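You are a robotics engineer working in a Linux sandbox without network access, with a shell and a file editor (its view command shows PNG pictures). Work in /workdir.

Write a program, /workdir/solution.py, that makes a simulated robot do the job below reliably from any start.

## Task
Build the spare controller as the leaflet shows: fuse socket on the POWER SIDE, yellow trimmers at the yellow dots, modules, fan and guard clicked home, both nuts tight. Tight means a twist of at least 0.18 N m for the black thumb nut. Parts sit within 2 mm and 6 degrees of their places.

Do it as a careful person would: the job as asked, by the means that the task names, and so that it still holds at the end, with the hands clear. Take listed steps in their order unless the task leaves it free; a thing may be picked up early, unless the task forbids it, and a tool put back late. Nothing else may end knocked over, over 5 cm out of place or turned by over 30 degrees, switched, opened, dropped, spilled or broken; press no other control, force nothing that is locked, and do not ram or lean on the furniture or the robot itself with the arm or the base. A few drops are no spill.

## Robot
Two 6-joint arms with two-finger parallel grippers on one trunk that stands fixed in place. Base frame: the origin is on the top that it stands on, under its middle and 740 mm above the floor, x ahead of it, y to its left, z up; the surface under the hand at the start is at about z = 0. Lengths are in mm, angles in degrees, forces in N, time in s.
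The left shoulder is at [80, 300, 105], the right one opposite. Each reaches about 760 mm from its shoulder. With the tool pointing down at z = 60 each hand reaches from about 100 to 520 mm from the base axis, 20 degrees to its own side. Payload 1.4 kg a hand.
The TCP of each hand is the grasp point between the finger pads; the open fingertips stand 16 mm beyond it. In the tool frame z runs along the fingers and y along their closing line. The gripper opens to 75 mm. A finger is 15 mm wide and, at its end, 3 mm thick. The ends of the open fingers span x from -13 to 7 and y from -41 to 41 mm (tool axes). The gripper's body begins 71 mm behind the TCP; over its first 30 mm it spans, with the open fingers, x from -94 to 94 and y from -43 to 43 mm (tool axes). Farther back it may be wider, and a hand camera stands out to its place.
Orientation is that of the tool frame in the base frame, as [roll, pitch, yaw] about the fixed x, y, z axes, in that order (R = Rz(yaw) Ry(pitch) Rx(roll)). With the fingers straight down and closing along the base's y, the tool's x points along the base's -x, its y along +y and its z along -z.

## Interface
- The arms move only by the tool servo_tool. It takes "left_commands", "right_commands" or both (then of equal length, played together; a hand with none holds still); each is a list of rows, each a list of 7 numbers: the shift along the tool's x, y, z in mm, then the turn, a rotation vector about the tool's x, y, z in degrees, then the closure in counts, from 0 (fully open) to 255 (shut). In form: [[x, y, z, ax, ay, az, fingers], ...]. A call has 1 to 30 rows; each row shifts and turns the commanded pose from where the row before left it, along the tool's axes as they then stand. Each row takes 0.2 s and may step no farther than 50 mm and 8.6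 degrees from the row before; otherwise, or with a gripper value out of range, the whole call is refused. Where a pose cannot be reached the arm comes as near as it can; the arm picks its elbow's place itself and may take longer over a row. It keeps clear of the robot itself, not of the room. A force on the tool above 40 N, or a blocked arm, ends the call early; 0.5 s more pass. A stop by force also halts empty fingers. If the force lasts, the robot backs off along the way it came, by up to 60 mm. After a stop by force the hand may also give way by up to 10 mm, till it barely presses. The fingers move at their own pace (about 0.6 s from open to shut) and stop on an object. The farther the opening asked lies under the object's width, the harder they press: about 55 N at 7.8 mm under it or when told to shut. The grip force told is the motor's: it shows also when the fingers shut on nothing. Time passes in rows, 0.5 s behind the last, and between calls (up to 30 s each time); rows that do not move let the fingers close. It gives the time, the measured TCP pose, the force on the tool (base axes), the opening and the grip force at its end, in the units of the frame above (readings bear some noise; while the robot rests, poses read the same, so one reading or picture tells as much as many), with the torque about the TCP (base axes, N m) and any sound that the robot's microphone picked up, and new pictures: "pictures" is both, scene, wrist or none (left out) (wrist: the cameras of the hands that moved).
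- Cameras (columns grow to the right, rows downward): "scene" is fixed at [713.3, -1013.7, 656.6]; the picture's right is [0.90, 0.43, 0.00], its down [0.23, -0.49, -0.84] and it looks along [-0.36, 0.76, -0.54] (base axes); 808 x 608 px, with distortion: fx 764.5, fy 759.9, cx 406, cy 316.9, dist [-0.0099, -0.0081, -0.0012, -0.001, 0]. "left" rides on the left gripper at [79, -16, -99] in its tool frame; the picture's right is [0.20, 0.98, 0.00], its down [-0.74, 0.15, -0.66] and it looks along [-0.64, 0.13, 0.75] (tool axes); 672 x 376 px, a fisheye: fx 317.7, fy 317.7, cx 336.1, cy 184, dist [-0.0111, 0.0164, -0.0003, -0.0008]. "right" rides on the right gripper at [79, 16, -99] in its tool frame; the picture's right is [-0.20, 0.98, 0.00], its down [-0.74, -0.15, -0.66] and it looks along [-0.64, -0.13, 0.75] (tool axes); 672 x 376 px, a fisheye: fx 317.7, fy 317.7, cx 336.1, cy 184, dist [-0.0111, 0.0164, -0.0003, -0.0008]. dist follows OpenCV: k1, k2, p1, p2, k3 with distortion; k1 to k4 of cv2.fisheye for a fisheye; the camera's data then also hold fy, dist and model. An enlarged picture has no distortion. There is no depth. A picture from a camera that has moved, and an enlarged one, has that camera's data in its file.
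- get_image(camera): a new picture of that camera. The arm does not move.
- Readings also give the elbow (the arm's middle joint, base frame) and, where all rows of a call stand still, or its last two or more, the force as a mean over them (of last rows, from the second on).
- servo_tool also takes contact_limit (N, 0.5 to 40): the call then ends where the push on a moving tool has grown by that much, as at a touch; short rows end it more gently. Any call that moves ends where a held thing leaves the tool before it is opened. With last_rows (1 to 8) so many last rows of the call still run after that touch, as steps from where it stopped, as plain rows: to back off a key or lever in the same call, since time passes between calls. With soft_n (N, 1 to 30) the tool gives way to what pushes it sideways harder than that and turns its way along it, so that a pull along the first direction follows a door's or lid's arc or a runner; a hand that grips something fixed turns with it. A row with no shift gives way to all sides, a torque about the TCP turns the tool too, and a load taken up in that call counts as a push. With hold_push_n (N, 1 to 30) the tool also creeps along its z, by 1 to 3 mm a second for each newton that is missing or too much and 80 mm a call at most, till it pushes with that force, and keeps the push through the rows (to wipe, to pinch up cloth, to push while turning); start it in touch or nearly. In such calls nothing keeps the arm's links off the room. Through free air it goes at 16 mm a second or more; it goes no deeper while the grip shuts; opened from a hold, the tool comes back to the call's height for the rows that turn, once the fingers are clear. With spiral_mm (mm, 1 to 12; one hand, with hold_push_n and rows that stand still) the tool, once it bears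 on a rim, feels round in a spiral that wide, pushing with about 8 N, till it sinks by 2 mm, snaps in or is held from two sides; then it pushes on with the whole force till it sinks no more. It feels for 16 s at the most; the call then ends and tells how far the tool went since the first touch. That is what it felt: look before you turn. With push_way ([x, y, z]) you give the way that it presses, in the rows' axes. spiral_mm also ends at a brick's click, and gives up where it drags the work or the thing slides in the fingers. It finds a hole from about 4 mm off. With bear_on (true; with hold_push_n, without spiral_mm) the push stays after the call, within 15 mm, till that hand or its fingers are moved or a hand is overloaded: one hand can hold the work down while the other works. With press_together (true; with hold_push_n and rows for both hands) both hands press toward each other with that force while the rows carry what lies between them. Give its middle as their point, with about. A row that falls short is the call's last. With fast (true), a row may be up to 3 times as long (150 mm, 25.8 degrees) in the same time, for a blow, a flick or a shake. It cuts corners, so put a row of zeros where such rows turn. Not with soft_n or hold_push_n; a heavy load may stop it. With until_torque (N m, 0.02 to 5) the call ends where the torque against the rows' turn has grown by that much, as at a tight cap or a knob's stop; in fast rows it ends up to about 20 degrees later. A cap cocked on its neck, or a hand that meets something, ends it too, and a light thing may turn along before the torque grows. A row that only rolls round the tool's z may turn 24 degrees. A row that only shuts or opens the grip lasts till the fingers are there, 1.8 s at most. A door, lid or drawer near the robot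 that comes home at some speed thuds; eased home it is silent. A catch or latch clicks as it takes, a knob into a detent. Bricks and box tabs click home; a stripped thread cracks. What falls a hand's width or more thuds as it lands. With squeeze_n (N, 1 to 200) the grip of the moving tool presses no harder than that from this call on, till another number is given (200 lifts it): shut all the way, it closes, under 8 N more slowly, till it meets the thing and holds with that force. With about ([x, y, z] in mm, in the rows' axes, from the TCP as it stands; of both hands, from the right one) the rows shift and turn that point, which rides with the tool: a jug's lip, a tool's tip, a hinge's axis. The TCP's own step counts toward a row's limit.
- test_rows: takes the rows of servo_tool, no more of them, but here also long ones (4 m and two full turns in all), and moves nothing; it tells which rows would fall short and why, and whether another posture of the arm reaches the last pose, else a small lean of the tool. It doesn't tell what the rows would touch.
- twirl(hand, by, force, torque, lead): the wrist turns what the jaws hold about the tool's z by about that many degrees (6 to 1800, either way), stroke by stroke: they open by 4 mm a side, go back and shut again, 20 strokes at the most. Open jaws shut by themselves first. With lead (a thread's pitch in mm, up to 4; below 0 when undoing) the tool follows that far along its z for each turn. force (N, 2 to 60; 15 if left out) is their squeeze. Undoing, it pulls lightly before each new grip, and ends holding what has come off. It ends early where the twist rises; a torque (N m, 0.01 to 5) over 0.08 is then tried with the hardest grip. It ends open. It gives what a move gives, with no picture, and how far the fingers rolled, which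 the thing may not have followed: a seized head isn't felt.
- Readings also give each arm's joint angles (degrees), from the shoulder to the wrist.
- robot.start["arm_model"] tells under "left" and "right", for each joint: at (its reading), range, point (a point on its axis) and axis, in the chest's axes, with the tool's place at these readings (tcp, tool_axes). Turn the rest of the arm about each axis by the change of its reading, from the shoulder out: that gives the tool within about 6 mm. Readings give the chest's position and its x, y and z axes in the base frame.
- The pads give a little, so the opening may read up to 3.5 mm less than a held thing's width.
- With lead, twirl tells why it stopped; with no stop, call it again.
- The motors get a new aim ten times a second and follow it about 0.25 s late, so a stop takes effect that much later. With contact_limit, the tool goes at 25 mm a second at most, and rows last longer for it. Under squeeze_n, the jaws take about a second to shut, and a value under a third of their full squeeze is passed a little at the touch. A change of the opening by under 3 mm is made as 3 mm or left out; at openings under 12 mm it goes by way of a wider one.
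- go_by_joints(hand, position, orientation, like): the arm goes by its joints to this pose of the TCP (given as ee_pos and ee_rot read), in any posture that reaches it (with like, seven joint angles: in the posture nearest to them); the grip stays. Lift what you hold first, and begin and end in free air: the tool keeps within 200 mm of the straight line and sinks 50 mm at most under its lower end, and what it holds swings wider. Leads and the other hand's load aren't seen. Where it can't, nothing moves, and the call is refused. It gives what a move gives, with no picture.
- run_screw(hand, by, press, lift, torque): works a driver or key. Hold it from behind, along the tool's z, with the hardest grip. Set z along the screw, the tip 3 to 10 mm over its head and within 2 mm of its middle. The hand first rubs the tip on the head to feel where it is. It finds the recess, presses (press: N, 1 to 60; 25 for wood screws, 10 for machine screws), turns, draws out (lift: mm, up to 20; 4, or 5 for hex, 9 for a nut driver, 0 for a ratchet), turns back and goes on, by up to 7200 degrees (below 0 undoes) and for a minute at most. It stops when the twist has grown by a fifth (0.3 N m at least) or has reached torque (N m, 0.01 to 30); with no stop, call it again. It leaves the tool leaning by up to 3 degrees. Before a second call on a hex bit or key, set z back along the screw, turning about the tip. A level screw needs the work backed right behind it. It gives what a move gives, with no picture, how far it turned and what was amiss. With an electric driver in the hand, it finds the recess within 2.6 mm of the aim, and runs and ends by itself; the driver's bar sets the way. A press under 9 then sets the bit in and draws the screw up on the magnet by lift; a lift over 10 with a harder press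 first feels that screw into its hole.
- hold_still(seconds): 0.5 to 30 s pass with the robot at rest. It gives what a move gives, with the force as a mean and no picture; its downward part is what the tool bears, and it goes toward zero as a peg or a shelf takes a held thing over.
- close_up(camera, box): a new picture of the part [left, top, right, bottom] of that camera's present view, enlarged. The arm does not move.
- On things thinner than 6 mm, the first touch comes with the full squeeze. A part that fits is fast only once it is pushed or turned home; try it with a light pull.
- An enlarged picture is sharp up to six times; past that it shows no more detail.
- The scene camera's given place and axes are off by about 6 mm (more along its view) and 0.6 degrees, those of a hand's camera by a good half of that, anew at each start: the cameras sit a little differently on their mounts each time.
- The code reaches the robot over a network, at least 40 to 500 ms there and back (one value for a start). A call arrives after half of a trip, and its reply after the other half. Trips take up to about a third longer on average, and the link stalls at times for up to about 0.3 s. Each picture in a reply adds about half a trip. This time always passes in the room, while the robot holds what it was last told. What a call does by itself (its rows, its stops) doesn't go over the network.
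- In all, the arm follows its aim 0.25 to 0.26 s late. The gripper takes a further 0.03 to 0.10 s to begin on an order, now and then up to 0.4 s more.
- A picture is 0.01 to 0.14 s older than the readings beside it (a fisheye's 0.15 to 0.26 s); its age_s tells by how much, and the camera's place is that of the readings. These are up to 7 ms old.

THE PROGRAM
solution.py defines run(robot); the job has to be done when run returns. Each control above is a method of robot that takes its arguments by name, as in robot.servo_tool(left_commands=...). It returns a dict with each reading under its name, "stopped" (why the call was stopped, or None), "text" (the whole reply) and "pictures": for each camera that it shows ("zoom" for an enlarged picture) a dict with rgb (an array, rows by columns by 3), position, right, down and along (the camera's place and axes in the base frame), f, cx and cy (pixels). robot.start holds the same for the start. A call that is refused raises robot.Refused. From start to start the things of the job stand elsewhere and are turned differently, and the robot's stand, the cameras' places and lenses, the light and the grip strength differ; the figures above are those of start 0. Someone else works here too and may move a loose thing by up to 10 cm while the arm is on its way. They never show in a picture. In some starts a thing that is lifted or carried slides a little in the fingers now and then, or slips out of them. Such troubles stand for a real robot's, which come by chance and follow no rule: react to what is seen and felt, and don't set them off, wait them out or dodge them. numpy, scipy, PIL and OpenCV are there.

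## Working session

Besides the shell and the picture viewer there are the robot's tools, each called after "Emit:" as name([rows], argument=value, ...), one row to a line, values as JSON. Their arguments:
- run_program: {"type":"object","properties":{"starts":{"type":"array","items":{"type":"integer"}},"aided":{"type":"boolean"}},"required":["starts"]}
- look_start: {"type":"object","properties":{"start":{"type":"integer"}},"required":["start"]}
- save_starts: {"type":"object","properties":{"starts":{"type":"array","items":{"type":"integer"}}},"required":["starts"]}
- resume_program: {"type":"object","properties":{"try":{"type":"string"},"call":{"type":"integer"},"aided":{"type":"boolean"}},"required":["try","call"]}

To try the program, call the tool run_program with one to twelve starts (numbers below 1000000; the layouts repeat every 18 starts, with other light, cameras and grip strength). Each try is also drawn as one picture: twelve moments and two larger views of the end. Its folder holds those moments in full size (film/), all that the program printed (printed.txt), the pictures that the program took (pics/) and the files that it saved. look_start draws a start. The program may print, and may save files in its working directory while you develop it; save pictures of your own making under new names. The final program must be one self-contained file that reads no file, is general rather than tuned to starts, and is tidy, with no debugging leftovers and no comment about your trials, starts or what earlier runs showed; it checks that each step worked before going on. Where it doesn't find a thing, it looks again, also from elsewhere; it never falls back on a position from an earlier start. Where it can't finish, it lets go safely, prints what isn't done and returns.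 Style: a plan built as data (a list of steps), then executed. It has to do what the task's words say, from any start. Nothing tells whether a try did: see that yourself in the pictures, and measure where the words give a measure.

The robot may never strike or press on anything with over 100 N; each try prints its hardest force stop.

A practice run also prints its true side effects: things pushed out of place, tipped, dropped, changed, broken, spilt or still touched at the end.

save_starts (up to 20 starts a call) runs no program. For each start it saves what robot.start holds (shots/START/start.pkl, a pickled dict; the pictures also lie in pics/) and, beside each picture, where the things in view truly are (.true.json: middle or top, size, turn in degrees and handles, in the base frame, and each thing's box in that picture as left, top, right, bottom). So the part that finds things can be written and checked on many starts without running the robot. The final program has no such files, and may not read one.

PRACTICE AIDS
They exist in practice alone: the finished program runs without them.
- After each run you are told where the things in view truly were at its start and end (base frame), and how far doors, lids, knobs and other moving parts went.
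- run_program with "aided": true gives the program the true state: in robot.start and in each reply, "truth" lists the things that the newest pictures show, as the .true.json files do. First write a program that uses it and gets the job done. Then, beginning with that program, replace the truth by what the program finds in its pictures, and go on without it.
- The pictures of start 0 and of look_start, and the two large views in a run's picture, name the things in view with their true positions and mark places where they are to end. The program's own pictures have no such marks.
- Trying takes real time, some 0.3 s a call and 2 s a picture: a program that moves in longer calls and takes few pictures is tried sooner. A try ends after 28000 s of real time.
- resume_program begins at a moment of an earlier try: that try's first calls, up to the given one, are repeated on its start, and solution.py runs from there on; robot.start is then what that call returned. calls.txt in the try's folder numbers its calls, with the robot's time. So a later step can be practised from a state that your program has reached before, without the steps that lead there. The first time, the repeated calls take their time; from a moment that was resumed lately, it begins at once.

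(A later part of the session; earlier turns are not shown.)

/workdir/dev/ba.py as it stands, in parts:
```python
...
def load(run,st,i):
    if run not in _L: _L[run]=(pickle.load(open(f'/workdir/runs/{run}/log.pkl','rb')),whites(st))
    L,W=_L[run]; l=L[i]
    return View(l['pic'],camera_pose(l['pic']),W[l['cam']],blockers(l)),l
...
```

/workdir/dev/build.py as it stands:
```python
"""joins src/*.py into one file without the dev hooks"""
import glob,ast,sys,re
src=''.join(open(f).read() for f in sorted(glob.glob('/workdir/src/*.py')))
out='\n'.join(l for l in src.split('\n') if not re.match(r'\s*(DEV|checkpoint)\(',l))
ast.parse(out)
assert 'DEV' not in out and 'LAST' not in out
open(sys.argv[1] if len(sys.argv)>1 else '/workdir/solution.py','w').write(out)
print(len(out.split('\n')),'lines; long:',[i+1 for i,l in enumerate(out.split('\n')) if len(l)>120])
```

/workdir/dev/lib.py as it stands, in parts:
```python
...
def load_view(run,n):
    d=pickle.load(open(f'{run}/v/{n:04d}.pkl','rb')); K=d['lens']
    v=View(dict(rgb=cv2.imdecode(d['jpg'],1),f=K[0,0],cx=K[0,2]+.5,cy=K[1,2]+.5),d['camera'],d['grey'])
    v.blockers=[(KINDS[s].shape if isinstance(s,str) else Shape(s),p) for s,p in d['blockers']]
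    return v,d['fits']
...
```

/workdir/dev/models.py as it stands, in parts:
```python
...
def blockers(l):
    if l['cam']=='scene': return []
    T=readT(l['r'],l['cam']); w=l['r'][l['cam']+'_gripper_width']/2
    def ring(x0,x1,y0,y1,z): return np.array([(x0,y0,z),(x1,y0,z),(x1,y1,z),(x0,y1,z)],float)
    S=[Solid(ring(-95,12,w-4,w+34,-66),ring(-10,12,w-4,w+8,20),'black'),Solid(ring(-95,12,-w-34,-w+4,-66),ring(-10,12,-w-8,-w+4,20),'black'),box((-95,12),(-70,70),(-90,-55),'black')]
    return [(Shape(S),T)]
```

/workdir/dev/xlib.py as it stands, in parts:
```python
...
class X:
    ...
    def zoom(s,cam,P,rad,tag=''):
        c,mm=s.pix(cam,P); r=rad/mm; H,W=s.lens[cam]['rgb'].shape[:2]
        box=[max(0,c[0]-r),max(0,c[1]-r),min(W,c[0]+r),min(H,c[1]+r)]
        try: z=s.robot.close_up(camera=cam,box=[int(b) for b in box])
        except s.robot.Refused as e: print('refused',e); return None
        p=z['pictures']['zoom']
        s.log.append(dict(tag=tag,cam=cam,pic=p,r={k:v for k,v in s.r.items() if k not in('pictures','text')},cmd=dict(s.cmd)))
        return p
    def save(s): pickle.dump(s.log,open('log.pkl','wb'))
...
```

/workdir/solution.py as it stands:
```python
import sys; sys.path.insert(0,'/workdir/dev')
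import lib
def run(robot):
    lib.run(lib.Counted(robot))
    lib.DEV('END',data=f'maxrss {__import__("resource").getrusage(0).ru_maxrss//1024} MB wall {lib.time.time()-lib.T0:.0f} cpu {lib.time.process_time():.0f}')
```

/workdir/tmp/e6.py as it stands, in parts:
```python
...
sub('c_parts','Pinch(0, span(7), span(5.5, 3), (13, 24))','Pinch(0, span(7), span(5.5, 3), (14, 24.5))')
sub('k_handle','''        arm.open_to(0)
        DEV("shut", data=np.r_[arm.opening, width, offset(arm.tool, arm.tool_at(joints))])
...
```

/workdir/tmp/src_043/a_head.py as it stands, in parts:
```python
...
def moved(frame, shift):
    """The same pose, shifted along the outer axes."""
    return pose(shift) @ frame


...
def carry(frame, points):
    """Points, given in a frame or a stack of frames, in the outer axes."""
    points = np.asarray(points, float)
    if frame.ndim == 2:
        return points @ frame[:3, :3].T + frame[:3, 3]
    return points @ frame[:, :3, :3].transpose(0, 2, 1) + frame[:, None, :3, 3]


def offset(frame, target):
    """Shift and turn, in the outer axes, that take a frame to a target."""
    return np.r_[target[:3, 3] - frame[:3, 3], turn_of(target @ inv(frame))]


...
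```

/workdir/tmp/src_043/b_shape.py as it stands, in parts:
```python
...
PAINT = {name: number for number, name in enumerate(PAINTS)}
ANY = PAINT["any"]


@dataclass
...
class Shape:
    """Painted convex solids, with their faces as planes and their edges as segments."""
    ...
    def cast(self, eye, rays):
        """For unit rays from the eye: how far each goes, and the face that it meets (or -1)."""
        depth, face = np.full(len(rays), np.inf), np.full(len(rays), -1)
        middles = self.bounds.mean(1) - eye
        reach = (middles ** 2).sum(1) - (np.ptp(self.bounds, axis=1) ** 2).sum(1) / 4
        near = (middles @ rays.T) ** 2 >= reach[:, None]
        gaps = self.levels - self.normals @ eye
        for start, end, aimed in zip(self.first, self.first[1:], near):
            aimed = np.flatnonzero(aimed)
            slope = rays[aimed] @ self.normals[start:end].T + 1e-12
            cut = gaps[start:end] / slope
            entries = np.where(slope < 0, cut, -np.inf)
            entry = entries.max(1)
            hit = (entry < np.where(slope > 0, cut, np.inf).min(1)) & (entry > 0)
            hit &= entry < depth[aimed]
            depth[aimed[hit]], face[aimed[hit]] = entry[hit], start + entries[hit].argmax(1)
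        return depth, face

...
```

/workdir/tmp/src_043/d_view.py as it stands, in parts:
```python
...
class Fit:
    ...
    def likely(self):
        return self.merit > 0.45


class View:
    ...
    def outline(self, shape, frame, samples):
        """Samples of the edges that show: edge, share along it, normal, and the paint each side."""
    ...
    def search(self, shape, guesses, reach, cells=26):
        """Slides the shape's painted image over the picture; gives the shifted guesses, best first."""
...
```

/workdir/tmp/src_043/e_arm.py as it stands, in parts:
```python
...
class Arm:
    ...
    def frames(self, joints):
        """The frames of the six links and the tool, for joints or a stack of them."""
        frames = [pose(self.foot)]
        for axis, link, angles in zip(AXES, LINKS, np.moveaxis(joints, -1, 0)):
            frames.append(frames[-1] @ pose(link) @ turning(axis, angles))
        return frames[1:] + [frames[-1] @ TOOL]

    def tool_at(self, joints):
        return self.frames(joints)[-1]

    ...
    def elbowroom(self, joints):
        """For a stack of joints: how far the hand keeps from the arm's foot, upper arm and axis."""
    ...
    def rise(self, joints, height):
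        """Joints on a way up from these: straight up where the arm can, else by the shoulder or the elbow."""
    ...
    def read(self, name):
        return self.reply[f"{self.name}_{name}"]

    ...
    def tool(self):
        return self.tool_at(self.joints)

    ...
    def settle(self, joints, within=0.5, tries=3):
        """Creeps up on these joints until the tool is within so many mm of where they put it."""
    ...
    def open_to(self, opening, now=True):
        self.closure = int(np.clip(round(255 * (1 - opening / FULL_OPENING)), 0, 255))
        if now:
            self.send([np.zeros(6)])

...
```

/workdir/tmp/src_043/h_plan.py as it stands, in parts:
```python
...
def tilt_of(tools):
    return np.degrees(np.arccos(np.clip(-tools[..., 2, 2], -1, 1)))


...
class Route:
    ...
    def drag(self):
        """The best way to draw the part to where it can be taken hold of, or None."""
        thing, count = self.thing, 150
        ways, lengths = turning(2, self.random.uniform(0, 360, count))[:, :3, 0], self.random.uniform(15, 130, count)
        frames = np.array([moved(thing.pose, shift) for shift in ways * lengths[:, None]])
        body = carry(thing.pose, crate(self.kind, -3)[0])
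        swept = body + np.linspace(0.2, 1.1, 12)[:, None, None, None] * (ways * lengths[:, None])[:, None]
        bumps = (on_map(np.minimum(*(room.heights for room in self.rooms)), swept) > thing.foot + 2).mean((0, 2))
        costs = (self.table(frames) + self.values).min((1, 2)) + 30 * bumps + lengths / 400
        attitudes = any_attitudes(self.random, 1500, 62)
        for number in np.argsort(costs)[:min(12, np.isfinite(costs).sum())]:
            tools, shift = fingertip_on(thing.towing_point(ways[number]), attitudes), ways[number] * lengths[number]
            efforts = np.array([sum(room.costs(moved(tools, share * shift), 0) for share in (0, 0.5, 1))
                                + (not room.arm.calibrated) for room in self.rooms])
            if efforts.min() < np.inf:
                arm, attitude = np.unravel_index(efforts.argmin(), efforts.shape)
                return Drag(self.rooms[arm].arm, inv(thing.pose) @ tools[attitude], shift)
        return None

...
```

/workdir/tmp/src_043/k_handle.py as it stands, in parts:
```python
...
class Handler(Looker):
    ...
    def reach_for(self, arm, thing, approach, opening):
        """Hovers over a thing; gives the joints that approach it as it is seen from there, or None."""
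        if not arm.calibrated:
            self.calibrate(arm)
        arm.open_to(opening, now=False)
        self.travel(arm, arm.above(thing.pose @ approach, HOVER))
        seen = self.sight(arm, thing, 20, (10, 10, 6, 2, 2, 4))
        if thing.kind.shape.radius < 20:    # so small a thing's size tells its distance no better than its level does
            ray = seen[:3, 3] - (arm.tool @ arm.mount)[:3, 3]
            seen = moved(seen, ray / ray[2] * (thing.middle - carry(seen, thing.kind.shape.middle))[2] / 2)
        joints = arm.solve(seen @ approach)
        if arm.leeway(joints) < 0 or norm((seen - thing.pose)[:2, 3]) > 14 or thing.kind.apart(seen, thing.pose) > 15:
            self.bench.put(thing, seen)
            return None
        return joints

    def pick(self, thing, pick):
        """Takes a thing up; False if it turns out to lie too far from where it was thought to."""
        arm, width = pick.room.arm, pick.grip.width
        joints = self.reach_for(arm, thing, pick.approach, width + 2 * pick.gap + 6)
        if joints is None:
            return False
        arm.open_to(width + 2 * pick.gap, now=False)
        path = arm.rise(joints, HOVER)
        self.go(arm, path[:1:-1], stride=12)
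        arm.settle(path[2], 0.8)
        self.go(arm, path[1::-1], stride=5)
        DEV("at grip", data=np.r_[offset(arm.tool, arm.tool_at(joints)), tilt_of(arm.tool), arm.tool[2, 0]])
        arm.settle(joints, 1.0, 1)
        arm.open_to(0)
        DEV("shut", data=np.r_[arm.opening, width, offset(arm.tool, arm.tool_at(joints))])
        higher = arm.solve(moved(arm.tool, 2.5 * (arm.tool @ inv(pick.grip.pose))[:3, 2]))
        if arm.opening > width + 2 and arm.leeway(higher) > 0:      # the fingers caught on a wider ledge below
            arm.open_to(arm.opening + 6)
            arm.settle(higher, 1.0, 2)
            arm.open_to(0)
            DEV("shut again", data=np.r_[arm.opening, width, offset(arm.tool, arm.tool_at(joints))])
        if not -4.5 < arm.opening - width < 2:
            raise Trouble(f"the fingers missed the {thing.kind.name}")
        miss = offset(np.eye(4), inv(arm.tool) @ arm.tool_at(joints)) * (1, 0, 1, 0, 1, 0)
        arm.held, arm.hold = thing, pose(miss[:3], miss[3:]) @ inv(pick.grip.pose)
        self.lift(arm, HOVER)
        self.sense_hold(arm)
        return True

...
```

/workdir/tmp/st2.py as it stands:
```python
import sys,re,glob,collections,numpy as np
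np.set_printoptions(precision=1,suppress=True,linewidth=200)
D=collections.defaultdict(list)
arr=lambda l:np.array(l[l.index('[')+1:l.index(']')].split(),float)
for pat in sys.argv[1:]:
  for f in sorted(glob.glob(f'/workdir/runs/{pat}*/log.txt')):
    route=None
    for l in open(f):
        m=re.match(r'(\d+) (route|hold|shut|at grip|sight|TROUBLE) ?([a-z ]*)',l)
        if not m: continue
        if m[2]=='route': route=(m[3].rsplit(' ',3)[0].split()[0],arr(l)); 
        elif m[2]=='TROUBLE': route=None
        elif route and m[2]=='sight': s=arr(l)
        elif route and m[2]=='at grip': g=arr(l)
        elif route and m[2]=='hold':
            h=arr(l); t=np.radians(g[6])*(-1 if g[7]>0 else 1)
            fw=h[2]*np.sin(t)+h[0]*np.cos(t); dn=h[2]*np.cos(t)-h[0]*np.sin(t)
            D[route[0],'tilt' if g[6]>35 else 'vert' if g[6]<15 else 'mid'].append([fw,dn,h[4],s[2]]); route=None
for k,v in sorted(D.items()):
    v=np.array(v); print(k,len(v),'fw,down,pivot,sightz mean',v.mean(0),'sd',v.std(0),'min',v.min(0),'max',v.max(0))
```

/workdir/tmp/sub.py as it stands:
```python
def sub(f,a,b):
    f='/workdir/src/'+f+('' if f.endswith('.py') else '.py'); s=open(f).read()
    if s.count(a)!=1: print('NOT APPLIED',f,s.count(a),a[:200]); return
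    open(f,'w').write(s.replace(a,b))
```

```bash
cd /workdir; cat > tmp/g5.py <<'E'
import sys; sys.path.insert(0,'/workdir/dev')
from lib import *
v,f=load_view('runs/043_start39',780)
B=v.blockers
for k,(s,p) in enumerate(B):
    for i,so in enumerate(s.solids):
        v.blockers=[(Shape([so]),p)]
        r=v.outline(FUSE,f[0][1],300)[-1]
        if r<1: print(k,i,r)
print(carry(inv(B[0][1]),v.eye))
v,f=load_view('runs/043_start39',786); print(carry(inv(v.blockers[0][1]),v.eye))
E
python tmp/g5.py; grep -E 'mount|trim' runs/043_start39/log.txt; awk '$1>=764 && $1<=790' runs/043_start39/log.txt | grep -E 'hold|sight'; python tmp/st2.py 041 042 043
```

```text
0 3 0.0
0 5 0.6584158415841584
0 6 0.9207920792079208
0 9 0.8712871287128713
[  80.95  -20.04 -103.94]
[  81.11  -20.32 -103.86]
19 mount 0.81x0.97/0.16 [-2.12  3.92  5.11  0.04 -0.02  0.03]
20 trim  [-0.11 -0.84 -0.1  -4.63  0.78 -0.93 -0.21]
23 trim  [-0.17 -0.11 -0.64 -5.22  0.59 -1.25 -0.49]
26 trim  [-0.13 -0.12 -0.57 -5.41  0.55 -1.   -0.74]
29 trim  [-0.14 -0.04 -0.66 -5.35  0.55 -1.1  -1.03]
120 mount 0.68x0.99/0.15 [ 1.42 -1.13 -1.38 -0.19  0.25 -0.03]
121 trim  [-2.54  1.2  -0.27  1.32  2.04 -2.96 -0.36]
124 trim  [-2.69  1.07 -0.46  1.83  2.13 -2.79 -0.66]
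127 trim  [-2.81  1.34 -0.88  2.11  1.79 -2.92 -0.69]
130 trim  [-2.83  1.22 -0.7   2.08  1.81 -2.9  -0.91]
1129    >  servo_tool stopped in row 28 (left hand): the torque grew by the amount asked; the commanded pose is now the measured one STOPPED stopped in row 28 (left hand): the torque grew by the amount asked; the commanded pose is now the measured one
1250    >  servo_tool stopped in row 23 (left hand): the torque grew by the amount asked; the commanded pose is now the measured one STOPPED stopped in row 23 (left hand): the torque grew by the amount asked; the commanded pose is now the measured one
773 sight fuse 0.89x0.87/1.00 [-0.08 -0.44 -0.38 -0.55 -0.37 -0.01]
780 hold fuse 0.00x0.00/0.00 [-0.   0.  -0.   0.   0.   0.   6.1]
780 TROUBLE fuse  the fuse has slipped @ persist>fit>fetch>take>pick>sense_hold
786 hold fuse 0.90x0.71/0.53 [ 0.08 -0.03 -1.06  1.26  1.76  0.55  6.1 ]
('board', 'mid') 1 fw,down,pivot,sightz mean [ 0.4 -0.2 -0.   1.8] sd [0. 0. 0. 0.] min [ 0.4 -0.2 -0.   1.8] max [ 0.4 -0.2 -0.   1.8]
('board', 'tilt') 1 fw,down,pivot,sightz mean [-0.3 -0.3 -0.4  2.5] sd [0. 0. 0. 0.] min [-0.3 -0.3 -0.4  2.5] max [-0.3 -0.3 -0.4  2.5]
('board', 'vert') 26 fw,down,pivot,sightz mean [-0.1  0.2  0.1  0.2] sd [0.6 0.3 0.1 2. ] min [-0.9 -0.5 -0.1 -5.9] max [1.5 0.6 0.4 4.3]
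('driver', 'mid') 32 fw,down,pivot,sightz mean [-0.3  0.5  1.1 -0.1] sd [0.9 1.5 3.9 2.6] min [-1.9 -2.5 -8.4 -5.8] max [ 1.6  4.8 18.2  4.8]
('driver', 'tilt') 91 fw,down,pivot,sightz mean [-0.3  0.3  0.2  0.2] sd [1.1 1.6 2.1 1.9] min [-4.4 -4.6 -2.4 -5. ] max [2.7 5.7 8.3 3.7]
('driver', 'vert') 136 fw,down,pivot,sightz mean [-0.2  0.4 -0.  -0.4] sd [0.7 0.8 0.7 1.7] min [-1.7 -1.3 -4.8 -6. ] max [1.9 2.7 2.  3.8]
('fan', 'mid') 6 fw,down,pivot,sightz mean [ 0.7 -0.9  0.1  0.3] sd [0.8 1.5 0.4 0.9] min [-0.3 -3.5 -0.1 -1.2] max [1.9 0.8 1.1 1.5]
('fan', 'tilt') 5 fw,down,pivot,sightz mean [-0.2  2.4  0.2  2.7] sd [1.2 3.3 0.4 1.4] min [-1.9 -0.6 -0.2  1.1] max [1.5 8.3 0.8 4.8]
('fan', 'vert') 21 fw,down,pivot,sightz mean [ 0.   0.  -0.1 -0.5] sd [0.7 0.4 0.1 1.1] min [-1.  -1.2 -0.3 -3.2] max [1.3 0.6 0.2 1.1]
('fuse', 'mid') 15 fw,down,pivot,sightz mean [ 0.3  0.9  1.6 -0. ] sd [1.3 2.4 7.7 3.5] min [-1.7 -1.4 -3.3 -6.5] max [ 2.3  7.4 27.1  6. ]
('fuse', 'tilt') 16 fw,down,pivot,sightz mean [-0.7 -0.6 -0.1  0.9] sd [0.9 2.  1.1 1.9] min [-2.8 -3.7 -2.  -2.5] max [0.6 2.2 2.1 5. ]
('fuse', 'vert') 32 fw,down,pivot,sightz mean [-0.5  0.1  1.  -0.3] sd [0.9 1.5 5.3 3.2] min [ -2.2  -3.4 -20.8  -5.8] max [ 1.3  4.4 15.1  9.1]
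('guard', 'tilt') 11 fw,down,pivot,sightz mean [-0.8  5.2  1.   2.9] sd [2.1 4.2 2.8 1.2] min [-5.5 -1.7 -0.2  0.7] max [ 2.  14.3  9.9  5.4]
('guard', 'vert') 17 fw,down,pivot,sightz mean [-0.   0.1 -0.  -0.3] sd [0.7 0.5 0.1 1.5] min [-1.7 -1.5 -0.3 -3.5] max [1.6 0.7 0.2 2.3]
('hood', 'mid') 3 fw,down,pivot,sightz mean [ 0.5 -0.8 -0.1  1.3] sd [0.3 0.6 0.1 2.2] min [ 0.2 -1.6 -0.2 -0.7] max [ 0.8 -0.3  0.1  4.4]
('hood', 'tilt') 4 fw,down,pivot,sightz mean [-0.8 -0.7  0.1  4.4] sd [1.2 1.2 0.3 2.2] min [-2.8 -2.8 -0.2  2.4] max [0.5 0.2 0.5 8.1]
('hood', 'vert') 15 fw,down,pivot,sightz mean [-0.2  0.1  0.   1.4] sd [0.6 0.4 0.1 1.9] min [-1.3 -0.7 -0.1 -2.3] max [1.6 0.7 0.2 3.8]
('nut', 'mid') 2 fw,down,pivot,sightz mean [ 0.5 -2.   0.1  4.6] sd [0.3 1.2 0.1 1.1] min [ 0.2 -3.2 -0.   3.5] max [ 0.8 -0.8  0.3  5.7]
('nut', 'vert') 36 fw,down,pivot,sightz mean [-0.2 -0.7 -0.   2.1] sd [0.9 0.9 0.2 1.3] min [-2.2 -2.4 -0.3 -2.2] max [2.  1.6 0.4 4.1]
('radio', 'mid') 10 fw,down,pivot,sightz mean [ 0.2 -0.5 -1.2  0.4] sd [0.8 1.  5.  3.4] min [ -1.4  -2.2 -15.9  -7.4] max [1.2 0.9 2.4 4.4]
('radio', 'tilt') 20 fw,down,pivot,sightz mean [-0.5  0.5  0.3  1.2] sd [1.2 1.7 3.1 1.5] min [-3.2 -2.7 -3.5 -1.1] max [1.2 4.3 8.4 4.2]
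('radio', 'vert') 22 fw,down,pivot,sightz mean [-0.3  0.1  0.1  0.8] sd [0.8 1.3 0.8 1.5] min [-1.6 -2.2 -2.2 -2.9] max [1.8 2.  1.4 3.9]
('terminal', 'mid') 7 fw,down,pivot,sightz mean [-0.1 -0.3 -0.1  1.1] sd [1.2 0.5 1.1 0.9] min [-2.6 -1.  -2.  -0.2] max [1.1 0.7 1.4 2.5]
('terminal', 'tilt') 19 fw,down,pivot,sightz mean [ 0.2  0.4 -0.4  0.2] sd [1.1 1.8 1.  1.7] min [-2.8 -3.  -1.9 -3.1] max [1.9 6.1 1.8 2.6]
('terminal', 'vert') 23 fw,down,pivot,sightz mean [-0.5  1.   0.5  1. ] sd [0.7 1.  0.6 1.9] min [-1.4 -1.2 -1.  -3.1] max [1.3 2.8 1.2 6.6]
```

```bash
cd /workdir; cat > tmp/g6.py <<'E'
import sys; sys.path.insert(0,'/workdir/dev')
from lib import *
import re,glob
d=pickle.load(open('shots/0/start.pkl','rb'))
class R: start=d
arms={n:Arm(R,n) for n in ('left','right')}
for f in sorted(glob.glob('runs/04[0-3]*/replies.txt')):
    for blk in open(f).read().split('--- ')[1:]:
        m=re.search(r'(left|right) hand out of reach.*',blk)
        if m and 'body' in m[0]:
            h=m[1]; g=lambda k:eval(re.search(h+'_'+k+r': (.*)',blk)[1])
            a=arms[h]; a.reply={h+'_ee_pos':g('ee_pos'),h+'_ee_rot':g('ee_rot')}
            j=a.read_joints; fr=a.frames(j[None]); mid=HAND_BALLS[:,:3]*(1,a.side,1)
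            foot = norm(np.maximum(abs(carry(fr[-1], mid) - a.foot) - (42, 116, 76), 0), axis=2)-HAND_BALLS[:,3]
            upper = norm(np.minimum(carry(inv(fr[1]) @ fr[-1], mid) - (14.5, 0, 0), (1e3, 1e3, 0)), axis=2)-35-HAND_BALLS[:,3]
            print(f[5:16],blk.split()[0],h,j.round(0),a.elbowroom(j[None]).round(1),foot.min().round(1),foot.argmin(),upper.min().round(1),upper.argmin(),re.search('short by [0-9.]*',m[0])[0])
E
python tmp/g6.py; grep -E '^(148|715|723) ' runs/043_start39/calls.txt | cut -c1-200; awk '$1>=704 && $1<=735' runs/043_start39/log.txt | grep -E 'route|TROUBLE|sight'
```

```text
043_start39 148 left [ -7. -22. 136.  74.  -2.  39.] [12.4] 33.4 1 16.4 3 short by 6.0
043_start39 715 left [-22. -21. 138.  80. -25.  43.] [10.3] 39.7 1 14.3 3 short by 24.0
043_start39 723 left [-10. -15. 135.  81. -16.  45.] [11.4] 30.4 1 15.4 3 short by 16.0
148 313.3 s servo_tool
715 1414.3 s servo_tool
723 1429.1 s servo_tool
714 route fuse left  [1805.7    7.9   20.7   33.1  172.3  359.5    3.5]
715 TROUBLE fuse  the left arm was stopped: out of reach @ persist>fit>fetch>take>pick>reach_for>travel>go
722 route fuse left  [4006.7    8.8   20.7   21.   172.8  355.3    3.5]
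723 TROUBLE fuse  the left arm was stopped: out of reach @ persist>fit>fetch>take>pick>reach_for>travel>go
730 route fuse left  [4006.4    8.8   19.    21.   174.5  355.7    3.5]
733 sight fuse 0.92x0.99/1.00 [-2.37  0.9   0.33  0.21  0.82 -0.12]
```

```bash
cd /workdir; cat >> tmp/g6.py <<'E'
            print(carry(inv(fr[0])@fr[-1],mid)[0].round(0).tolist())
E
python tmp/g6.py; cat tmp/sc5.py | head -50
```

```text
043_start39 148 left [ -7. -22. 136.  74.  -2.  39.] [12.4] 33.4 1 16.4 3 short by 6.0
[[117.0, 67.0, 72.0], [74.0, 14.0, 76.0], [138.0, 43.0, 134.0], [106.0, 4.0, 136.0], [190.0, 2.0, 130.0], [158.0, -39.0, 133.0], [143.0, 9.0, 173.0], [55.0, 60.0, 200.0]]
043_start39 715 left [-22. -21. 138.  80. -25.  43.] [10.3] 39.7 1 14.3 3 short by 24.0
[[96.0, 126.0, 108.0], [45.0, 81.0, 102.0], [121.0, 79.0, 152.0], [84.0, 45.0, 147.0], [164.0, 36.0, 124.0], [126.0, 1.0, 119.0], [125.0, 32.0, 176.0], [52.0, 79.0, 236.0]]
043_start39 723 left [-10. -15. 135.  81. -16.  45.] [11.4] 30.4 1 15.4 3 short by 16.0
[[103.0, 106.0, 93.0], [53.0, 60.0, 98.0], [132.0, 66.0, 142.0], [96.0, 32.0, 145.0], [174.0, 20.0, 117.0], [136.0, -16.0, 121.0], [140.0, 24.0, 172.0], [71.0, 79.0, 229.0]]
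import sys; sys.path.insert(0,'/workdir/dev')
from lib import *
class R:
    start=pickle.load(open('/workdir/shots/11/start.pkl','rb'))
arm=Arm(R,'left')
d=np.load('/workdir/tmp/sc.npz'); hit=d['hit']; free=d['free']
def near(J): 
    T=arm.tool_at(J[:,:6])[:,:3,3]; return (norm(T[:,:2],axis=1)>170)&(T[:,1]>60)&(J[:,2]>105)
hit=hit[near(hit)]; free=free[near(free)]
def segd(P,a,b):
    a=a[:,None]; b=b[:,None]; t=np.clip(((P-a)*(b-a)).sum(-1)/((b-a)**2).sum(-1),0,1)
    return norm(P-a-t[...,None]*(b-a),axis=-1)
S0=np.array([[0,0,5,10],[-10,10,-55,20],[-75,10,-65,25],[-44,0,-110,40],[85,-5,-105,25]],float)
YS=np.array([.5,.5,.5,0,0])
x0=np.r_[S0.ravel(), 0,35, 45,10,  37,101,3,5]
def gaps(x,D,full=False):
    F,op=D; S=x[:20].reshape(5,4); ox,ru,rt,zt,px,py,pz,rf=x[20:]
    n=len(op); o=np.ones((n,1)); P=[];Rr=[]
    for sg in (1,-1):
        p=np.tile(S[:,:3],(n,1,1)); two=YS>0
        p[:,two,1]=sg*(S[two,1]+YS[two]*op[:,None]); P.append(p if sg>0 else p[:,two]); Rr.append(S[:,3] if sg>0 else S[two,3])
    P=np.concatenate(P,1); Rr=np.concatenate(Rr)
    P=np.einsum('nij,nkj->nki',F[-1][:,:3,:3],P)+F[-1][:,None,:3,3]
    G=[segd(P,o*[60,300,0],o*[60,300,105])-rt, segd(P,carry(F[1],[[ox,0,0]])[:,0],carry(F[1],[[ox,0,264]])[:,0])-ru]
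    q=abs(P-[60,300,-50])-[px,py,pz+50]; G.append(norm(np.maximum(q,0),axis=-1)+np.minimum(q.max(-1),0))
    G=np.array(G)-Rr
    return G if full else G.min((0,2))
for mode in ('op','full'):
    O=(lambda o:o) if mode=='op' else (lambda o:o*0+75)
    mid=(hit[:,:6]*.6+hit[:,7:]*.4); H=arm.frames(mid),O(hit[:,6]); Fa=arm.frames(free[:,:6]),O(free[:,6])
    x=x0
    for it in range(2):
        g=gaps(x,Fa); f=free[g<25][::2]; Fr=arm.frames(f[:,:6]),O(f[:,6])
        def res(x): return np.r_[gaps(x,H)/4,np.minimum(gaps(x,Fr)-1,0)/4,(x-x0)/12]
        x=least_squares(res,x,loss='soft_l1',f_scale=1.5,max_nfev=30).x
    print(mode,len(hit),np.percentile(gaps(x,H),[5,25,50,75,90,95,98]),np.percentile(gaps(x,Fa),[.1,.5,1,2]))
    print(x[:20].reshape(5,4),x[20:])
    G=gaps(x,H,True); g=G.min((0,2)); 
    print(np.array([[((G[b,:,k]==g)).sum() for k in range(G.shape[2])] for b in range(3)]))
    for o in (30,75): print(o,np.percentile(g[abs(hit[:,6]-o)<1],[5,25,50,75,90,95,98]))
```

```bash
cd /workdir; cat > tmp/st3.py <<'E'
import sys,re,glob,collections,numpy as np
np.set_printoptions(precision=2,suppress=True,linewidth=200)
D=[]
arr=lambda l:np.array(l[l.index('[')+1:l.index(']')].split(),float)
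for pat in sys.argv[1:]:
  for f in sorted(glob.glob(f'/workdir/runs/{pat}*/log.txt')):
    route=None
    for l in open(f):
        m=re.match(r'(\d+) (route|hold|shut|at grip|sight|TROUBLE) ?([a-z ]*)',l)
        if not m: continue
        if m[2]=='route': route=(m[3].split()[0],arr(l),'left' in m[3])
        elif m[2]=='TROUBLE': route=None
        elif route and m[2]=='sight': s=arr(l)
        elif route and m[2]=='at grip': g=arr(l)
        elif route and m[2]=='hold':
            h=arr(l); t=np.radians(g[6])*(-1 if g[7]>0 else 1)
            dn=h[2]*np.cos(t)-h[0]*np.sin(t)
            reach=np.hypot(route[1][4]-60,route[1][5]-(300 if route[2] else -300))
            if route[0] in('driver','radio','fuse','terminal') and abs(h[4])<4: D.append([dn,s[2],reach,g[6],route[0]=='driver'])
            route=None
D=np.array(D)
for lo,hi in ((0,250),(250,400),(400,520),(520,800)):
  for drv in (1,0):
    d=D[(D[:,2]>lo)&(D[:,2]<=hi)&(D[:,4]==drv)]
    print(lo,hi,drv,len(d),'slope,icpt',np.polyfit(d[:,1],d[:,0],1),'mean dn',d[:,0].mean().round(2),'sd',d[:,0].std().round(2),'sightz',d[:,1].mean().round(2),d[:,1].std().round(2))
E
python tmp/st3.py 041 042 043; cd runs; grep -h -A1 touched 043_start34/log.txt 043_start35/log.txt 043_start44/log.txt | cut -c1-150
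```

```text
0 250 1 54 slope,icpt [-0.11  0.36] mean dn 0.36 sd 0.65 sightz 0.08 1.49
0 250 0 33 slope,icpt [-0.05  0.67] mean dn 0.64 sd 1.74 sightz 0.53 2.08
250 400 1 109 slope,icpt [-0.34  0.24] mean dn 0.3 sd 1.05 sightz -0.17 1.6
250 400 0 81 slope,icpt [-0.21  0.25] mean dn 0.13 sd 1.32 sightz 0.59 2.03
400 520 1 64 slope,icpt [-0.34  0.4 ] mean dn 0.73 sd 1.28 sightz -0.98 2.35
400 520 0 27 slope,icpt [-0.19  0.21] mean dn 0.15 sd 1.22 sightz 0.35 2.58
520 800 1 19 slope,icpt [-0.41 -0.15] mean dn -0.96 sd 1.08 sightz 1.95 0.98
520 800 0 13 slope,icpt [-0.22 -0.01] mean dn -0.25 sd 2.11 sightz 1.08 2.08
728 touched  [  3.7  -0.5  -1.6  -0.   -1.6   0.   -1.6  -0.7   1.6  -0.1  70.5  41.9  10.8 -11.4 -94. ]
729 dragged  [-113.5   12.4  -11.6   -0.    -0.5    0.3 -115.8   11.7    0.     2.9   -1.2   -1.1]
--
745 touched  [   3.6   -1.1   -1.4   -0.2   -1.2    0.    -0.2    0.3    1.3   -2.    64.1   56.3    2.3  -18.1 -101.6]
746 dragged  [-121.1   -2.4   -9.9    0.    -0.3    0.  -122.    -1.9    0.     2.7    0.1    0.1]
--
762 touched  [ 2.6 -0.2 -1.3  0.  -1.3 -0.1  2.6  0.1  0.9 -4.6 61.2 59.1  4.8 -0.9 91.1]
763 dragged  [-93.5  45.5 -11.2   0.   -0.4  -0.1 -95.5  47.5   0.    2.8  -0.6  -0.7]
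--
779 touched  [  3.9   1.1  -1.2  -0.2  -1.7   0.3  -0.6  -0.8   0.9  -1.2  56.5  66.8   2.3 -19.3 -90.1]
780 dragged  [-82.  -12.  -10.8  -0.4  -0.7   0.1 -84.6 -12.6   0.    3.   -0.9  -0.2]
--
796 touched  [ 4.2  0.4 -1.   0.1 -1.6  0.1  0.2  0.2  1.5 -3.3 59.6 52.  23.   3.5 76.1]
797 dragged  [-62.1   4.  -10.5   0.4  -0.9  -0.2 -65.9   3.2   0.    2.6   0.1  -0.2]
--
813 touched  [  4.7  -0.3  -0.7   0.   -1.9   0.    0.1  -0.9   1.7   0.4  58.7  54.7  21.9 -12.2 -90.8]
814 dragged  [-67.8   6.7 -10.   -0.2  -0.8   0.3 -71.5   6.5   0.    3.5  -0.2   0.1]
--
830 touched  [   6.1    0.3   -0.3    0.2   -2.1    0.     2.8    0.7    4.7    3.8   60.8   49.8   29.1    1.9 -100.1]
831 dragged  [-52.6   3.1  -0.4  -0.   -2.6  -0.1 -61.4   2.5   0.    2.7  -0.4   1.6]
--
703 touched  [  4.1  -0.5  -0.8  -0.1  -1.6   0.2  -2.   -0.3   1.8 -11.1  58.4  55.2  20.6 -23.7 -82.8]
704 dragged  [-85.3 -81.9 -11.   -0.1  -0.7   0.3 -87.3 -82.7   0.    1.9  -0.5  -0.1]
--
720 touched  [  3.5  -1.6  -0.1  -0.2  -1.6  -0.2  -3.4   1.3   3.   -1.4  62.5  50.6  23.4  17.2 -91.3]
721 dragged  [-71.2 -82.7  -9.8   0.1  -0.4   0.5 -74.3 -86.4   0.    2.7   0.1   0.5]
--
737 touched  [  5.2   0.5  -0.4  -0.3  -2.1  -0.1   0.7   0.2   0.8  -3.3  60.8  52.3  23.1   9.3 -91.3]
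738 dragged  [-80.5 -72.2  -1.   -0.6  -2.5   0.5 -88.6 -73.1   0.    4.4   0.4   1.8]
--
386 touched  [ 1.8 -1.  -4.9 -0.2 -1.  -0.1 -0.9 -0.1  0.4 -7.8 58.9 56.  17.5 17.1 87.3]
387 dragged  [-29.6  21.9 -10.9  -0.3  -0.7  -0.3 -32.1  23.4   0.    1.5  -0.6  -0.6]
--
403 touched  [  3.4  -0.9  -4.6  -0.1  -1.2   0.1   1.1  -0.1   0.7  -5.1  62.1  51.2  13.7  -3.8 -64.8]
404 dragged  [-95.7 -31.6 -15.5   0.2   0.3  -0.2 -95.2 -31.2   0.    3.2  -0.4  -0.6]
--
703 touched  [  2.8   0.2  -3.6   0.3  -1.1  -0.1  -2.4   0.1   1.2   1.7  62.9  53.1  12.6 -17.   66.8]
704 dragged  [-96.7 -33.  -11.8   0.1  -0.5  -0.3 -97.9 -33.5   0.    2.8   0.3  -0.1]
--
720 touched  [ 9.1  1.  -0.5  0.5 -2.9  0.   1.1  0.3  2.3  4.8 60.4 52.6 14.2 -9.9 30.9]
721 dragged  [-61.3 -32.8  -9.1   0.4  -1.1  -0.2 -64.7 -33.8   0.    3.5   0.1   0.6]
--
740 touched  [  3.5   0.7  -2.4   0.2  -1.3  -0.   -3.5   0.6   0.7   3.6  54.1  70.4   6.2 -35.9 -96.4]
741 dragged  [-118.1  -26.7  -10.5   -0.    -1.1    0.1 -121.7  -25.7    0.     2.8    1.2    0. ]
```

```bash
cd /workdir/runs; grep -l -i -E 'thud|left the tool|leaves the tool|crack' 0[34]*/replies.txt; grep -h -i -E 'thud|left the|leaves the|crack|slip' 0[34]*/replies.txt | cut -c1-150 | sort | uniq -c | sort -rn | head; grep -h TROUBLE 04[0-3]*/log.txt | sed -E 's/^[0-9]+ TROUBLE [a-z]+( block)? ?[0-9]? +//' | cut -c1-130 | sort | uniq -c | sort -rn | head -40; ls -d 04*| wc -l
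```

```text
031_start11/replies.txt
040_start26/replies.txt
040_start30/replies.txt
040_start36/replies.txt
041_start23/replies.txt
041_start25/replies.txt
      2 stopped in row 7 (left hand): the held thing left the tool; the commanded pose is now the measured one
      2 stopped in row 6 (right hand): the held thing left the tool; the commanded pose is now the measured one
      1 stopped in row 9 (right hand): the held thing left the tool; the commanded pose is now the measured one
      1 stopped in row 6 (left hand): the held thing left the tool; the commanded pose is now the measured one
      1 stopped in row 20 (right hand): the held thing left the tool; the commanded pose is now the measured one
      1 stopped in row 19 (left hand): the held thing left the tool; the commanded pose is now the measured one
      1 stopped in row 17 (left hand): the held thing left the tool; the commanded pose is now the measured one
      1 stopped in row 11 (right hand): the held thing left the tool; the commanded pose is now the measured one
      1 stopped in row 1 (left hand): the held thing left the tool; the commanded pose is now the measured one
      1 heard: thud
     42 the fingers missed the driver @ persist>fit>fetch>take>pick
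     16 the fingers missed the radio @ persist>fit>fetch>take>pick
     10 the left arm was stopped: out of reach @ persist>fit>fetch>find>survey>face>calibrate>travel>park>swing>go
     10 the fuse is not where it was @ persist>fit>fetch>take>pick>reach_for>sight
      9 the nut is nowhere to be found @ persist>fit>fetch>find>search
      7 the fuse cannot be taken hold of @ persist>fit>fetch>take
      7 EXC Traceback (most recent call last):
      6 bearings  the hood is nowhere to be found @ persist>get_bearings>search
      4 the driver is not where it was @ persist>fit>fetch>take>pick>reach_for>sight
      4 the driver has slipped @ persist>fit>fetch>take>pick>sense_hold
      3 the left arm was stopped: out of reach @ persist>fit>fetch>take>pick>reach_for>travel>go
      3 the hood is not where it was @ persist>fit>fetch>take>pick>reach_for>sight
      3 the board cannot be taken hold of @ persist>fit>fetch>take
      3 the base is not where it was @ persist>fit>offer>enter>look_again>sight
      2 the right arm was stopped: stopped in row 6 (right hand): the held thing left the tool; the commanded pose is now the measured one
      2 the radio is not where it was @ persist>fit>fetch>take>pick>reach_for>sight
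      2 the radio has slipped @ persist>fit>fetch>take>pick>sense_hold
      2 the nut does not go in @ persist>fit>offer>enter
      2 the left arm was stopped: stopped in row 7 (left hand): the held thing left the tool; the commanded pose is now the measured one @
      2 the guard has slipped @ persist>fit>fetch>take>pick>sense_hold
      2 the fuse has slipped @ persist>fit>fetch>take>pick>sense_hold
      2 the fingers missed the fuse @ persist>fit>fetch>take>pick
      2 the board is not where it was @ persist>fit>offer>enter>look_again>sight
      2 the board is not where it was @ persist>fit>fetch>take>pick>reach_for>sight
      1 the right arm was stopped: stopped in row 9 (right hand): the held thing left the tool; the commanded pose is now the measured one
      1 the right arm was stopped: stopped in row 20 (right hand): the held thing left the tool; the commanded pose is now the measured on
      1 the right arm was stopped: stopped in row 11 (right hand): the held thing left the tool; the commanded pose is now the measured on
      1 the nut is not where it was @ persist>fit>screw><genexpr>>stroke>sight
      1 the nut has slipped @ persist>fit>offer>enter>look_again>sense_hold
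      1 the nut does not sit in its place @ persist>fit>screw>check
      1 the left arm was stopped: stopped in row 6 (left hand): the held thing left the tool; the commanded pose is now the measured one @
      1 the left arm was stopped: stopped in row 19 (left hand): the held thing left the tool; the commanded pose is now the measured one 
      1 the left arm was stopped: stopped in row 17 (left hand): the held thing left the tool; the commanded pose is now the measured one 
      1 the guard cannot be brought into a fit hold @ persist>fit>fetch
      1 the fuse does not click home @ persist>fit>click
      1 the fingers missed the terminal block @ persist>fit>fetch>take>pick
      1 the fingers missed the nut @ persist>fit>screw><genexpr>>stroke
      1 the fingers missed the nut @ persist>fit>fetch>take>pick
      1 the fingers missed the driver @ persist>fit>clear_way>take>pick
      1 bearings  the right arm was stopped: out of reach @ persist>get_bearings>search>survey>face>travel>go
24
```

```bash
cd /workdir/runs; for d in 040_start26 040_start30 040_start36 041_start23 041_start25; do echo == $d; grep -B2 -A3 'TROUBLE.*left the tool' $d/log.txt | grep -v -E ' lag |spot |  >' | cut -c1-110 | grep -E 'TROUBLE|hold|route|set down' | head -12; done; grep -B12 'thud' 0[34]*/replies.txt | grep -E '^[^ ]*--- |thud'
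```

```text
== 040_start26
== 040_start30
233 TROUBLE driver 3  the left arm was stopped: stopped in row 19 (left hand): the held thing left the tool; t
== 040_start36
688 set down  [ 311.8 -327.     0.2    5.    52.1    1.6    1. ]
689 TROUBLE fuse  the right arm was stopped: stopped in row 9 (right hand): the held thing left the tool; the 
== 041_start23
221 TROUBLE driver 1  the left arm was stopped: stopped in row 7 (left hand): the held thing left the tool; th
702 TROUBLE radio  the left arm was stopped: stopped in row 6 (left hand): the held thing left the tool; the c
930 TROUBLE terminal block  the left arm was stopped: stopped in row 7 (left hand): the held thing left the to
1190 set down  [134.2  63.    3.5   0.   17.8   2.8   0.    0. ]
1191 TROUBLE fuse  the left arm was stopped: stopped in row 17 (left hand): the held thing left the tool; the 
== 041_start25
257 set down  [ 274.3 -235.1    0.4   -4.    41.9    1.3    0.     1. ]
258 TROUBLE driver 3  the right arm was stopped: stopped in row 20 (right hand): the held thing left the tool;
589 set down  [ 387.9 -314.     0.1    2.    51.5    1.3    0.     1. ]
590 TROUBLE fuse  the right arm was stopped: stopped in row 11 (right hand): the held thing left the tool; the
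708 TROUBLE fuse  the right arm was stopped: stopped in row 6 (right hand): the held thing left the tool; the 
1304 set down  [ 303.9 -249.9    0.     0.     3.1    1.1    0.     1. ]
1305 TROUBLE nut 2  the right arm was stopped: stopped in row 6 (right hand): the held thing left the tool; th
040_start26/replies.txt:heard: thud
```

```bash
cd /workdir/tmp; cat sub.py; cat > e7.py <<'E'
from sub import sub
sub('b_shape','''        """For unit rays from the eye: how far each goes, and the face that it meets (or -1)."""''','''        """For unit rays from the eye: how far each goes, and the face that it meets (or -1)."""''')
sub('b_shape','''cut, np.inf).min(1)) & (entry > 0)
''','''cut, np.inf).min(1)) & (entry > CAMERA_HOUSING)
''')
sub('b_shape','''ANY = PAINT["any"]
''','''ANY = PAINT["any"]
CAMERA_HOUSING = 25     # what is nearer to an eye than this is part of its camera, and hides nothing
''')
sub('d_view','''        return self.merit > 0.45
''','''        return self.merit > 0.45 or self.score > 0.38 or self.edges > 0.74
''')
sub('k_handle','''        if thing.kind.shape.radius < 20:    # so small a thing's size tells its distance no better than its level does
            ray = seen[:3, 3] - (arm.tool @ arm.mount)[:3, 3]
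            seen = moved(seen, ray / ray[2] * (thing.middle - carry(seen, thing.kind.shape.middle))[2] / 2)
''','''        if thing.kind.shape.radius < 20:    # so small a thing's size tells its distance poorly; its level helps
            ray = seen[:3, 3] - (arm.tool @ arm.mount)[:3, 3]
            seen = moved(seen, 0.22 * ray / ray[2] * (thing.middle - carry(seen, thing.kind.shape.middle))[2])
''')
sub('k_handle','''    def pick(self, thing, pick):''','''    def close_on(self, arm, joints, opening, height):
        """Comes down from a height to these joints with the fingers so far open, and shuts them."""
        arm.open_to(opening, now=False)
        path = arm.rise(joints, height)
        self.go(arm, path[:1:-1], stride=12)
        arm.settle(path[2], 0.8)
        self.go(arm, path[1::-1], stride=5)
        DEV("at grip", data=np.r_[offset(arm.tool, arm.tool_at(joints)), tilt_of(arm.tool), arm.tool[2, 0]])
        arm.settle(joints, 1.0, 1)
        arm.open_to(0)

    def pick(self, thing, pick):''')
sub('k_handle','''        arm.open_to(width + 2 * pick.gap, now=False)
        path = arm.rise(joints, HOVER)
        self.go(arm, path[:1:-1], stride=12)
        arm.settle(path[2], 0.8)
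        self.go(arm, path[1::-1], stride=5)
        DEV("at grip", data=np.r_[offset(arm.tool, arm.tool_at(joints)), tilt_of(arm.tool), arm.tool[2, 0]])
        arm.settle(joints, 1.0, 1)
        arm.open_to(0)
''','''        self.close_on(arm, joints, width + 2 * pick.gap, HOVER)
''')
sub('k_handle','''            arm.open_to(arm.opening + 6)
            arm.settle(higher, 1.0, 2)
            arm.open_to(0)
''','''            opening = arm.opening + 6
            arm.open_to(opening)
            self.close_on(arm, higher, opening, 16)
''')
sub('h_plan','''                                + (not room.arm.calibrated) for room in self.rooms])
''','''                                + (not room.arm.calibrated) for room in self.rooms]) + 0.03 * tilt_of(tools)
''')
E
python e7.py; ls *leaf* ../pics | head -20
```

```text
def sub(f,a,b):
    f='/workdir/src/'+f+('' if f.endswith('.py') else '.py'); s=open(f).read()
    if s.count(a)!=1: print('NOT APPLIED',f,s.count(a),a[:200]); return
    open(f,'w').write(s.replace(a,b))
../pics:ls: cannot access '*leaf*': No such file or directory
```

```bash
cd /workdir; ls runs | head -12 | tr '\n' ' '; ls runs/001*/pics | head -20; ls runs/043_start39/pics | head -16 | tr '\n' ' '
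```

```text
002_start1 003_start14 004_start0 006_start14 007_start11 008_start0 009_start0 009_start1 010_start100 010_start101 010_start102 010_start103 000_left.json 000_left.png 000_right.json 000_right.png 000_scene.json 000_scene.png 007_scene.json 007_scene.png 008_zoom.json 008_zoom.png 009_zoom.json 009_zoom.png 010_zoom.json 010_zoom.png 011_zoom.json 011_zoom.png ls: cannot access 'runs/001*/pics': No such file or directory
```

```bash
cd /workdir; ls runs/002_start1/pics runs/003_start14/pics | grep png | tr '\n' ' '; python - <<'E'
from PIL import Image
import glob
fs=sorted(glob.glob('runs/002_start1/pics/*zoom.png'))[:12]
M=Image.new('RGB',(4*300,3*225))
for k,f in enumerate(fs): M.paste(Image.open(f).resize((300,225)),(k%4*300,k//4*225))
M.save('tmp/a.png')
E
```

```text
000_left.png 000_right.png 000_scene.png 000_left.png 000_right.png 000_scene.png 001_zoom.png 002_zoom.png 003_zoom.png 004_zoom.png 005_zoom.png 006_zoom.png 007_zoom.png 008_zoom.png 009_zoom.png 010_zoom.png 
```

View /workdir/tmp/a.png

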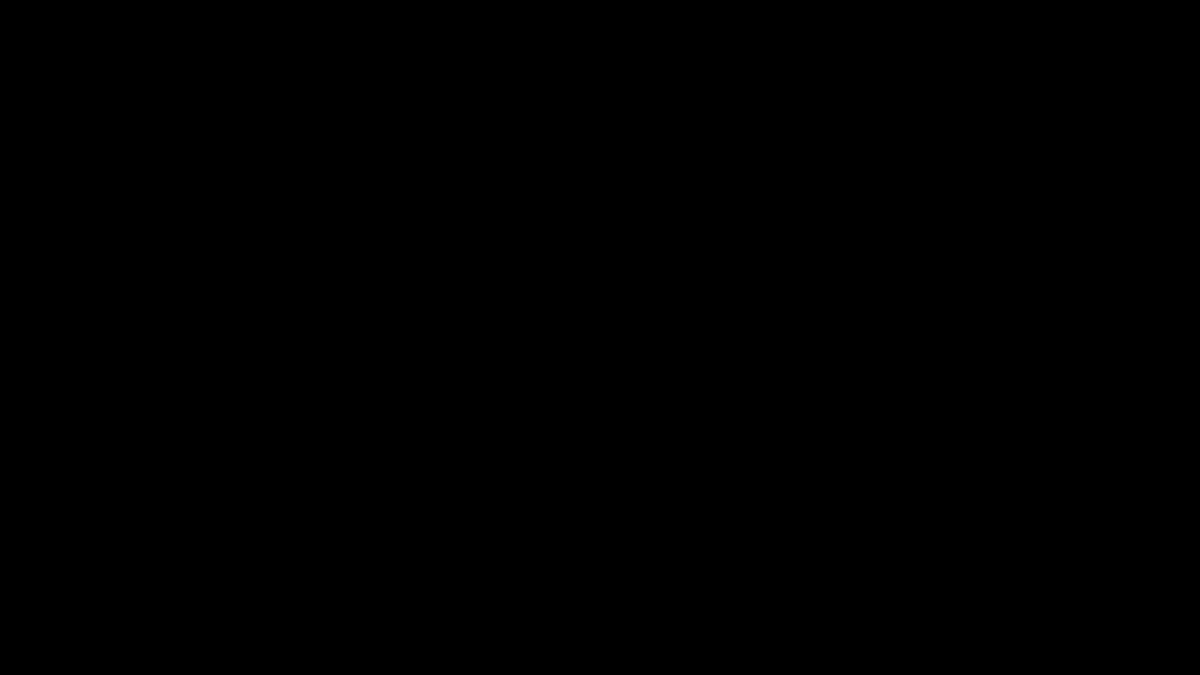

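```bash
cd /workdir; python - <<'E'
from PIL import Image
import glob
fs=sorted(glob.glob('runs/003_start14/pics/*zoom.png'))[:12]
M=Image.new('RGB',(4*300,3*225))
for k,f in enumerate(fs): M.paste(Image.open(f).resize((300,225)),(k%4*300,k//4*225))
M.save('tmp/a.png')
E
```

```text
(no output)
```

View /workdir/tmp/a.png

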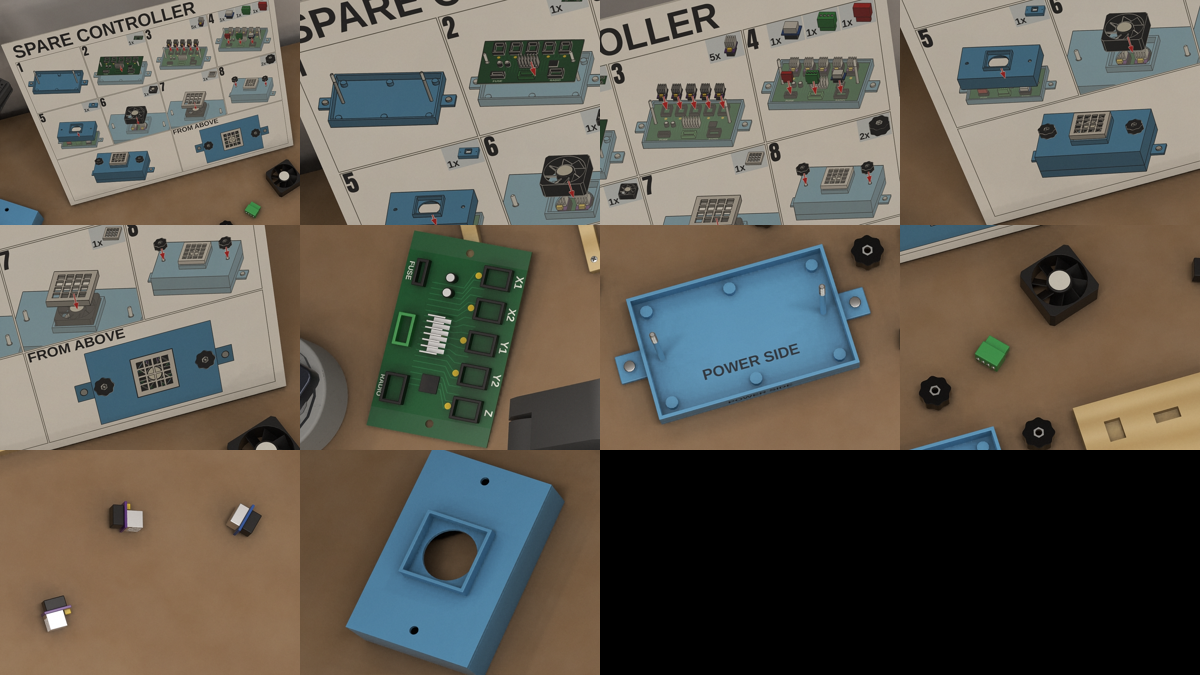

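```bash
cd /workdir; python dev/build.py tmp/final.py; awk 'length>120 {print NR": "$0}' tmp/final.py; python - <<'E'
import ast,re,collections
src=open('/workdir/tmp/final.py').read(); t=ast.parse(src)
words=collections.Counter(re.findall(r'[A-Za-z_][A-Za-z_0-9]*',src))
for n in ast.walk(t):
    if isinstance(n,(ast.FunctionDef,ast.ClassDef)) and words[n.name]<2: print('unused def',n.name)
    if isinstance(n,ast.Name) and isinstance(n.ctx,ast.Store) and words[n.id]<2: print('unused name',n.id,n.lineno)
    if isinstance(n,ast.FunctionDef):
        loads={m.id for m in ast.walk(n) if isinstance(m,ast.Name) and isinstance(m.ctx,ast.Load)}
        stores={m.id for m in ast.walk(n) if isinstance(m,ast.Name) and isinstance(m.ctx,ast.Store)}|{a.arg for a in n.args.args}
        u=stores-loads-{'_','self'}
        if u: print('unused in',n.name,u)
attrs=collections.Counter(m.attr for m in ast.walk(t) if isinstance(m,ast.Attribute) and isinstance(m.ctx,ast.Load))
print({m.attr for m in ast.walk(t) if isinstance(m,ast.Attribute) and isinstance(m.ctx,ast.Store)}-set(attrs))
E
```

```text
2283 lines; long: [506, 936, 1079, 1217, 2203]
506:         best = ((merit * strength) ** 0.5 * near @ worth - ((steps - expected) @ prior * (steps - expected)).sum(1) / 2).argmax()
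936:             path.append(next((each for each in options if self.leeway(each) > least and abs(each - last).max() < 7), last))
1079:         half = min(abs(corners @ way).max(), 1 / abs(way @ self.pose[:3, :3] / np.ptp(self.kind.shape.corners, axis=0) * 2).max())
1217:             if fit.score * fit.shown ** 0.5 > GOOD_FIT and fit.shown > 0.5 and self.lacks(name) and not self.taken(thing):
2203:             strays = [thing for thing in self.bench.loose() if base.spans(thing.middle) and thing.kind.name != step.part]
unused def __getattr__
set()
```

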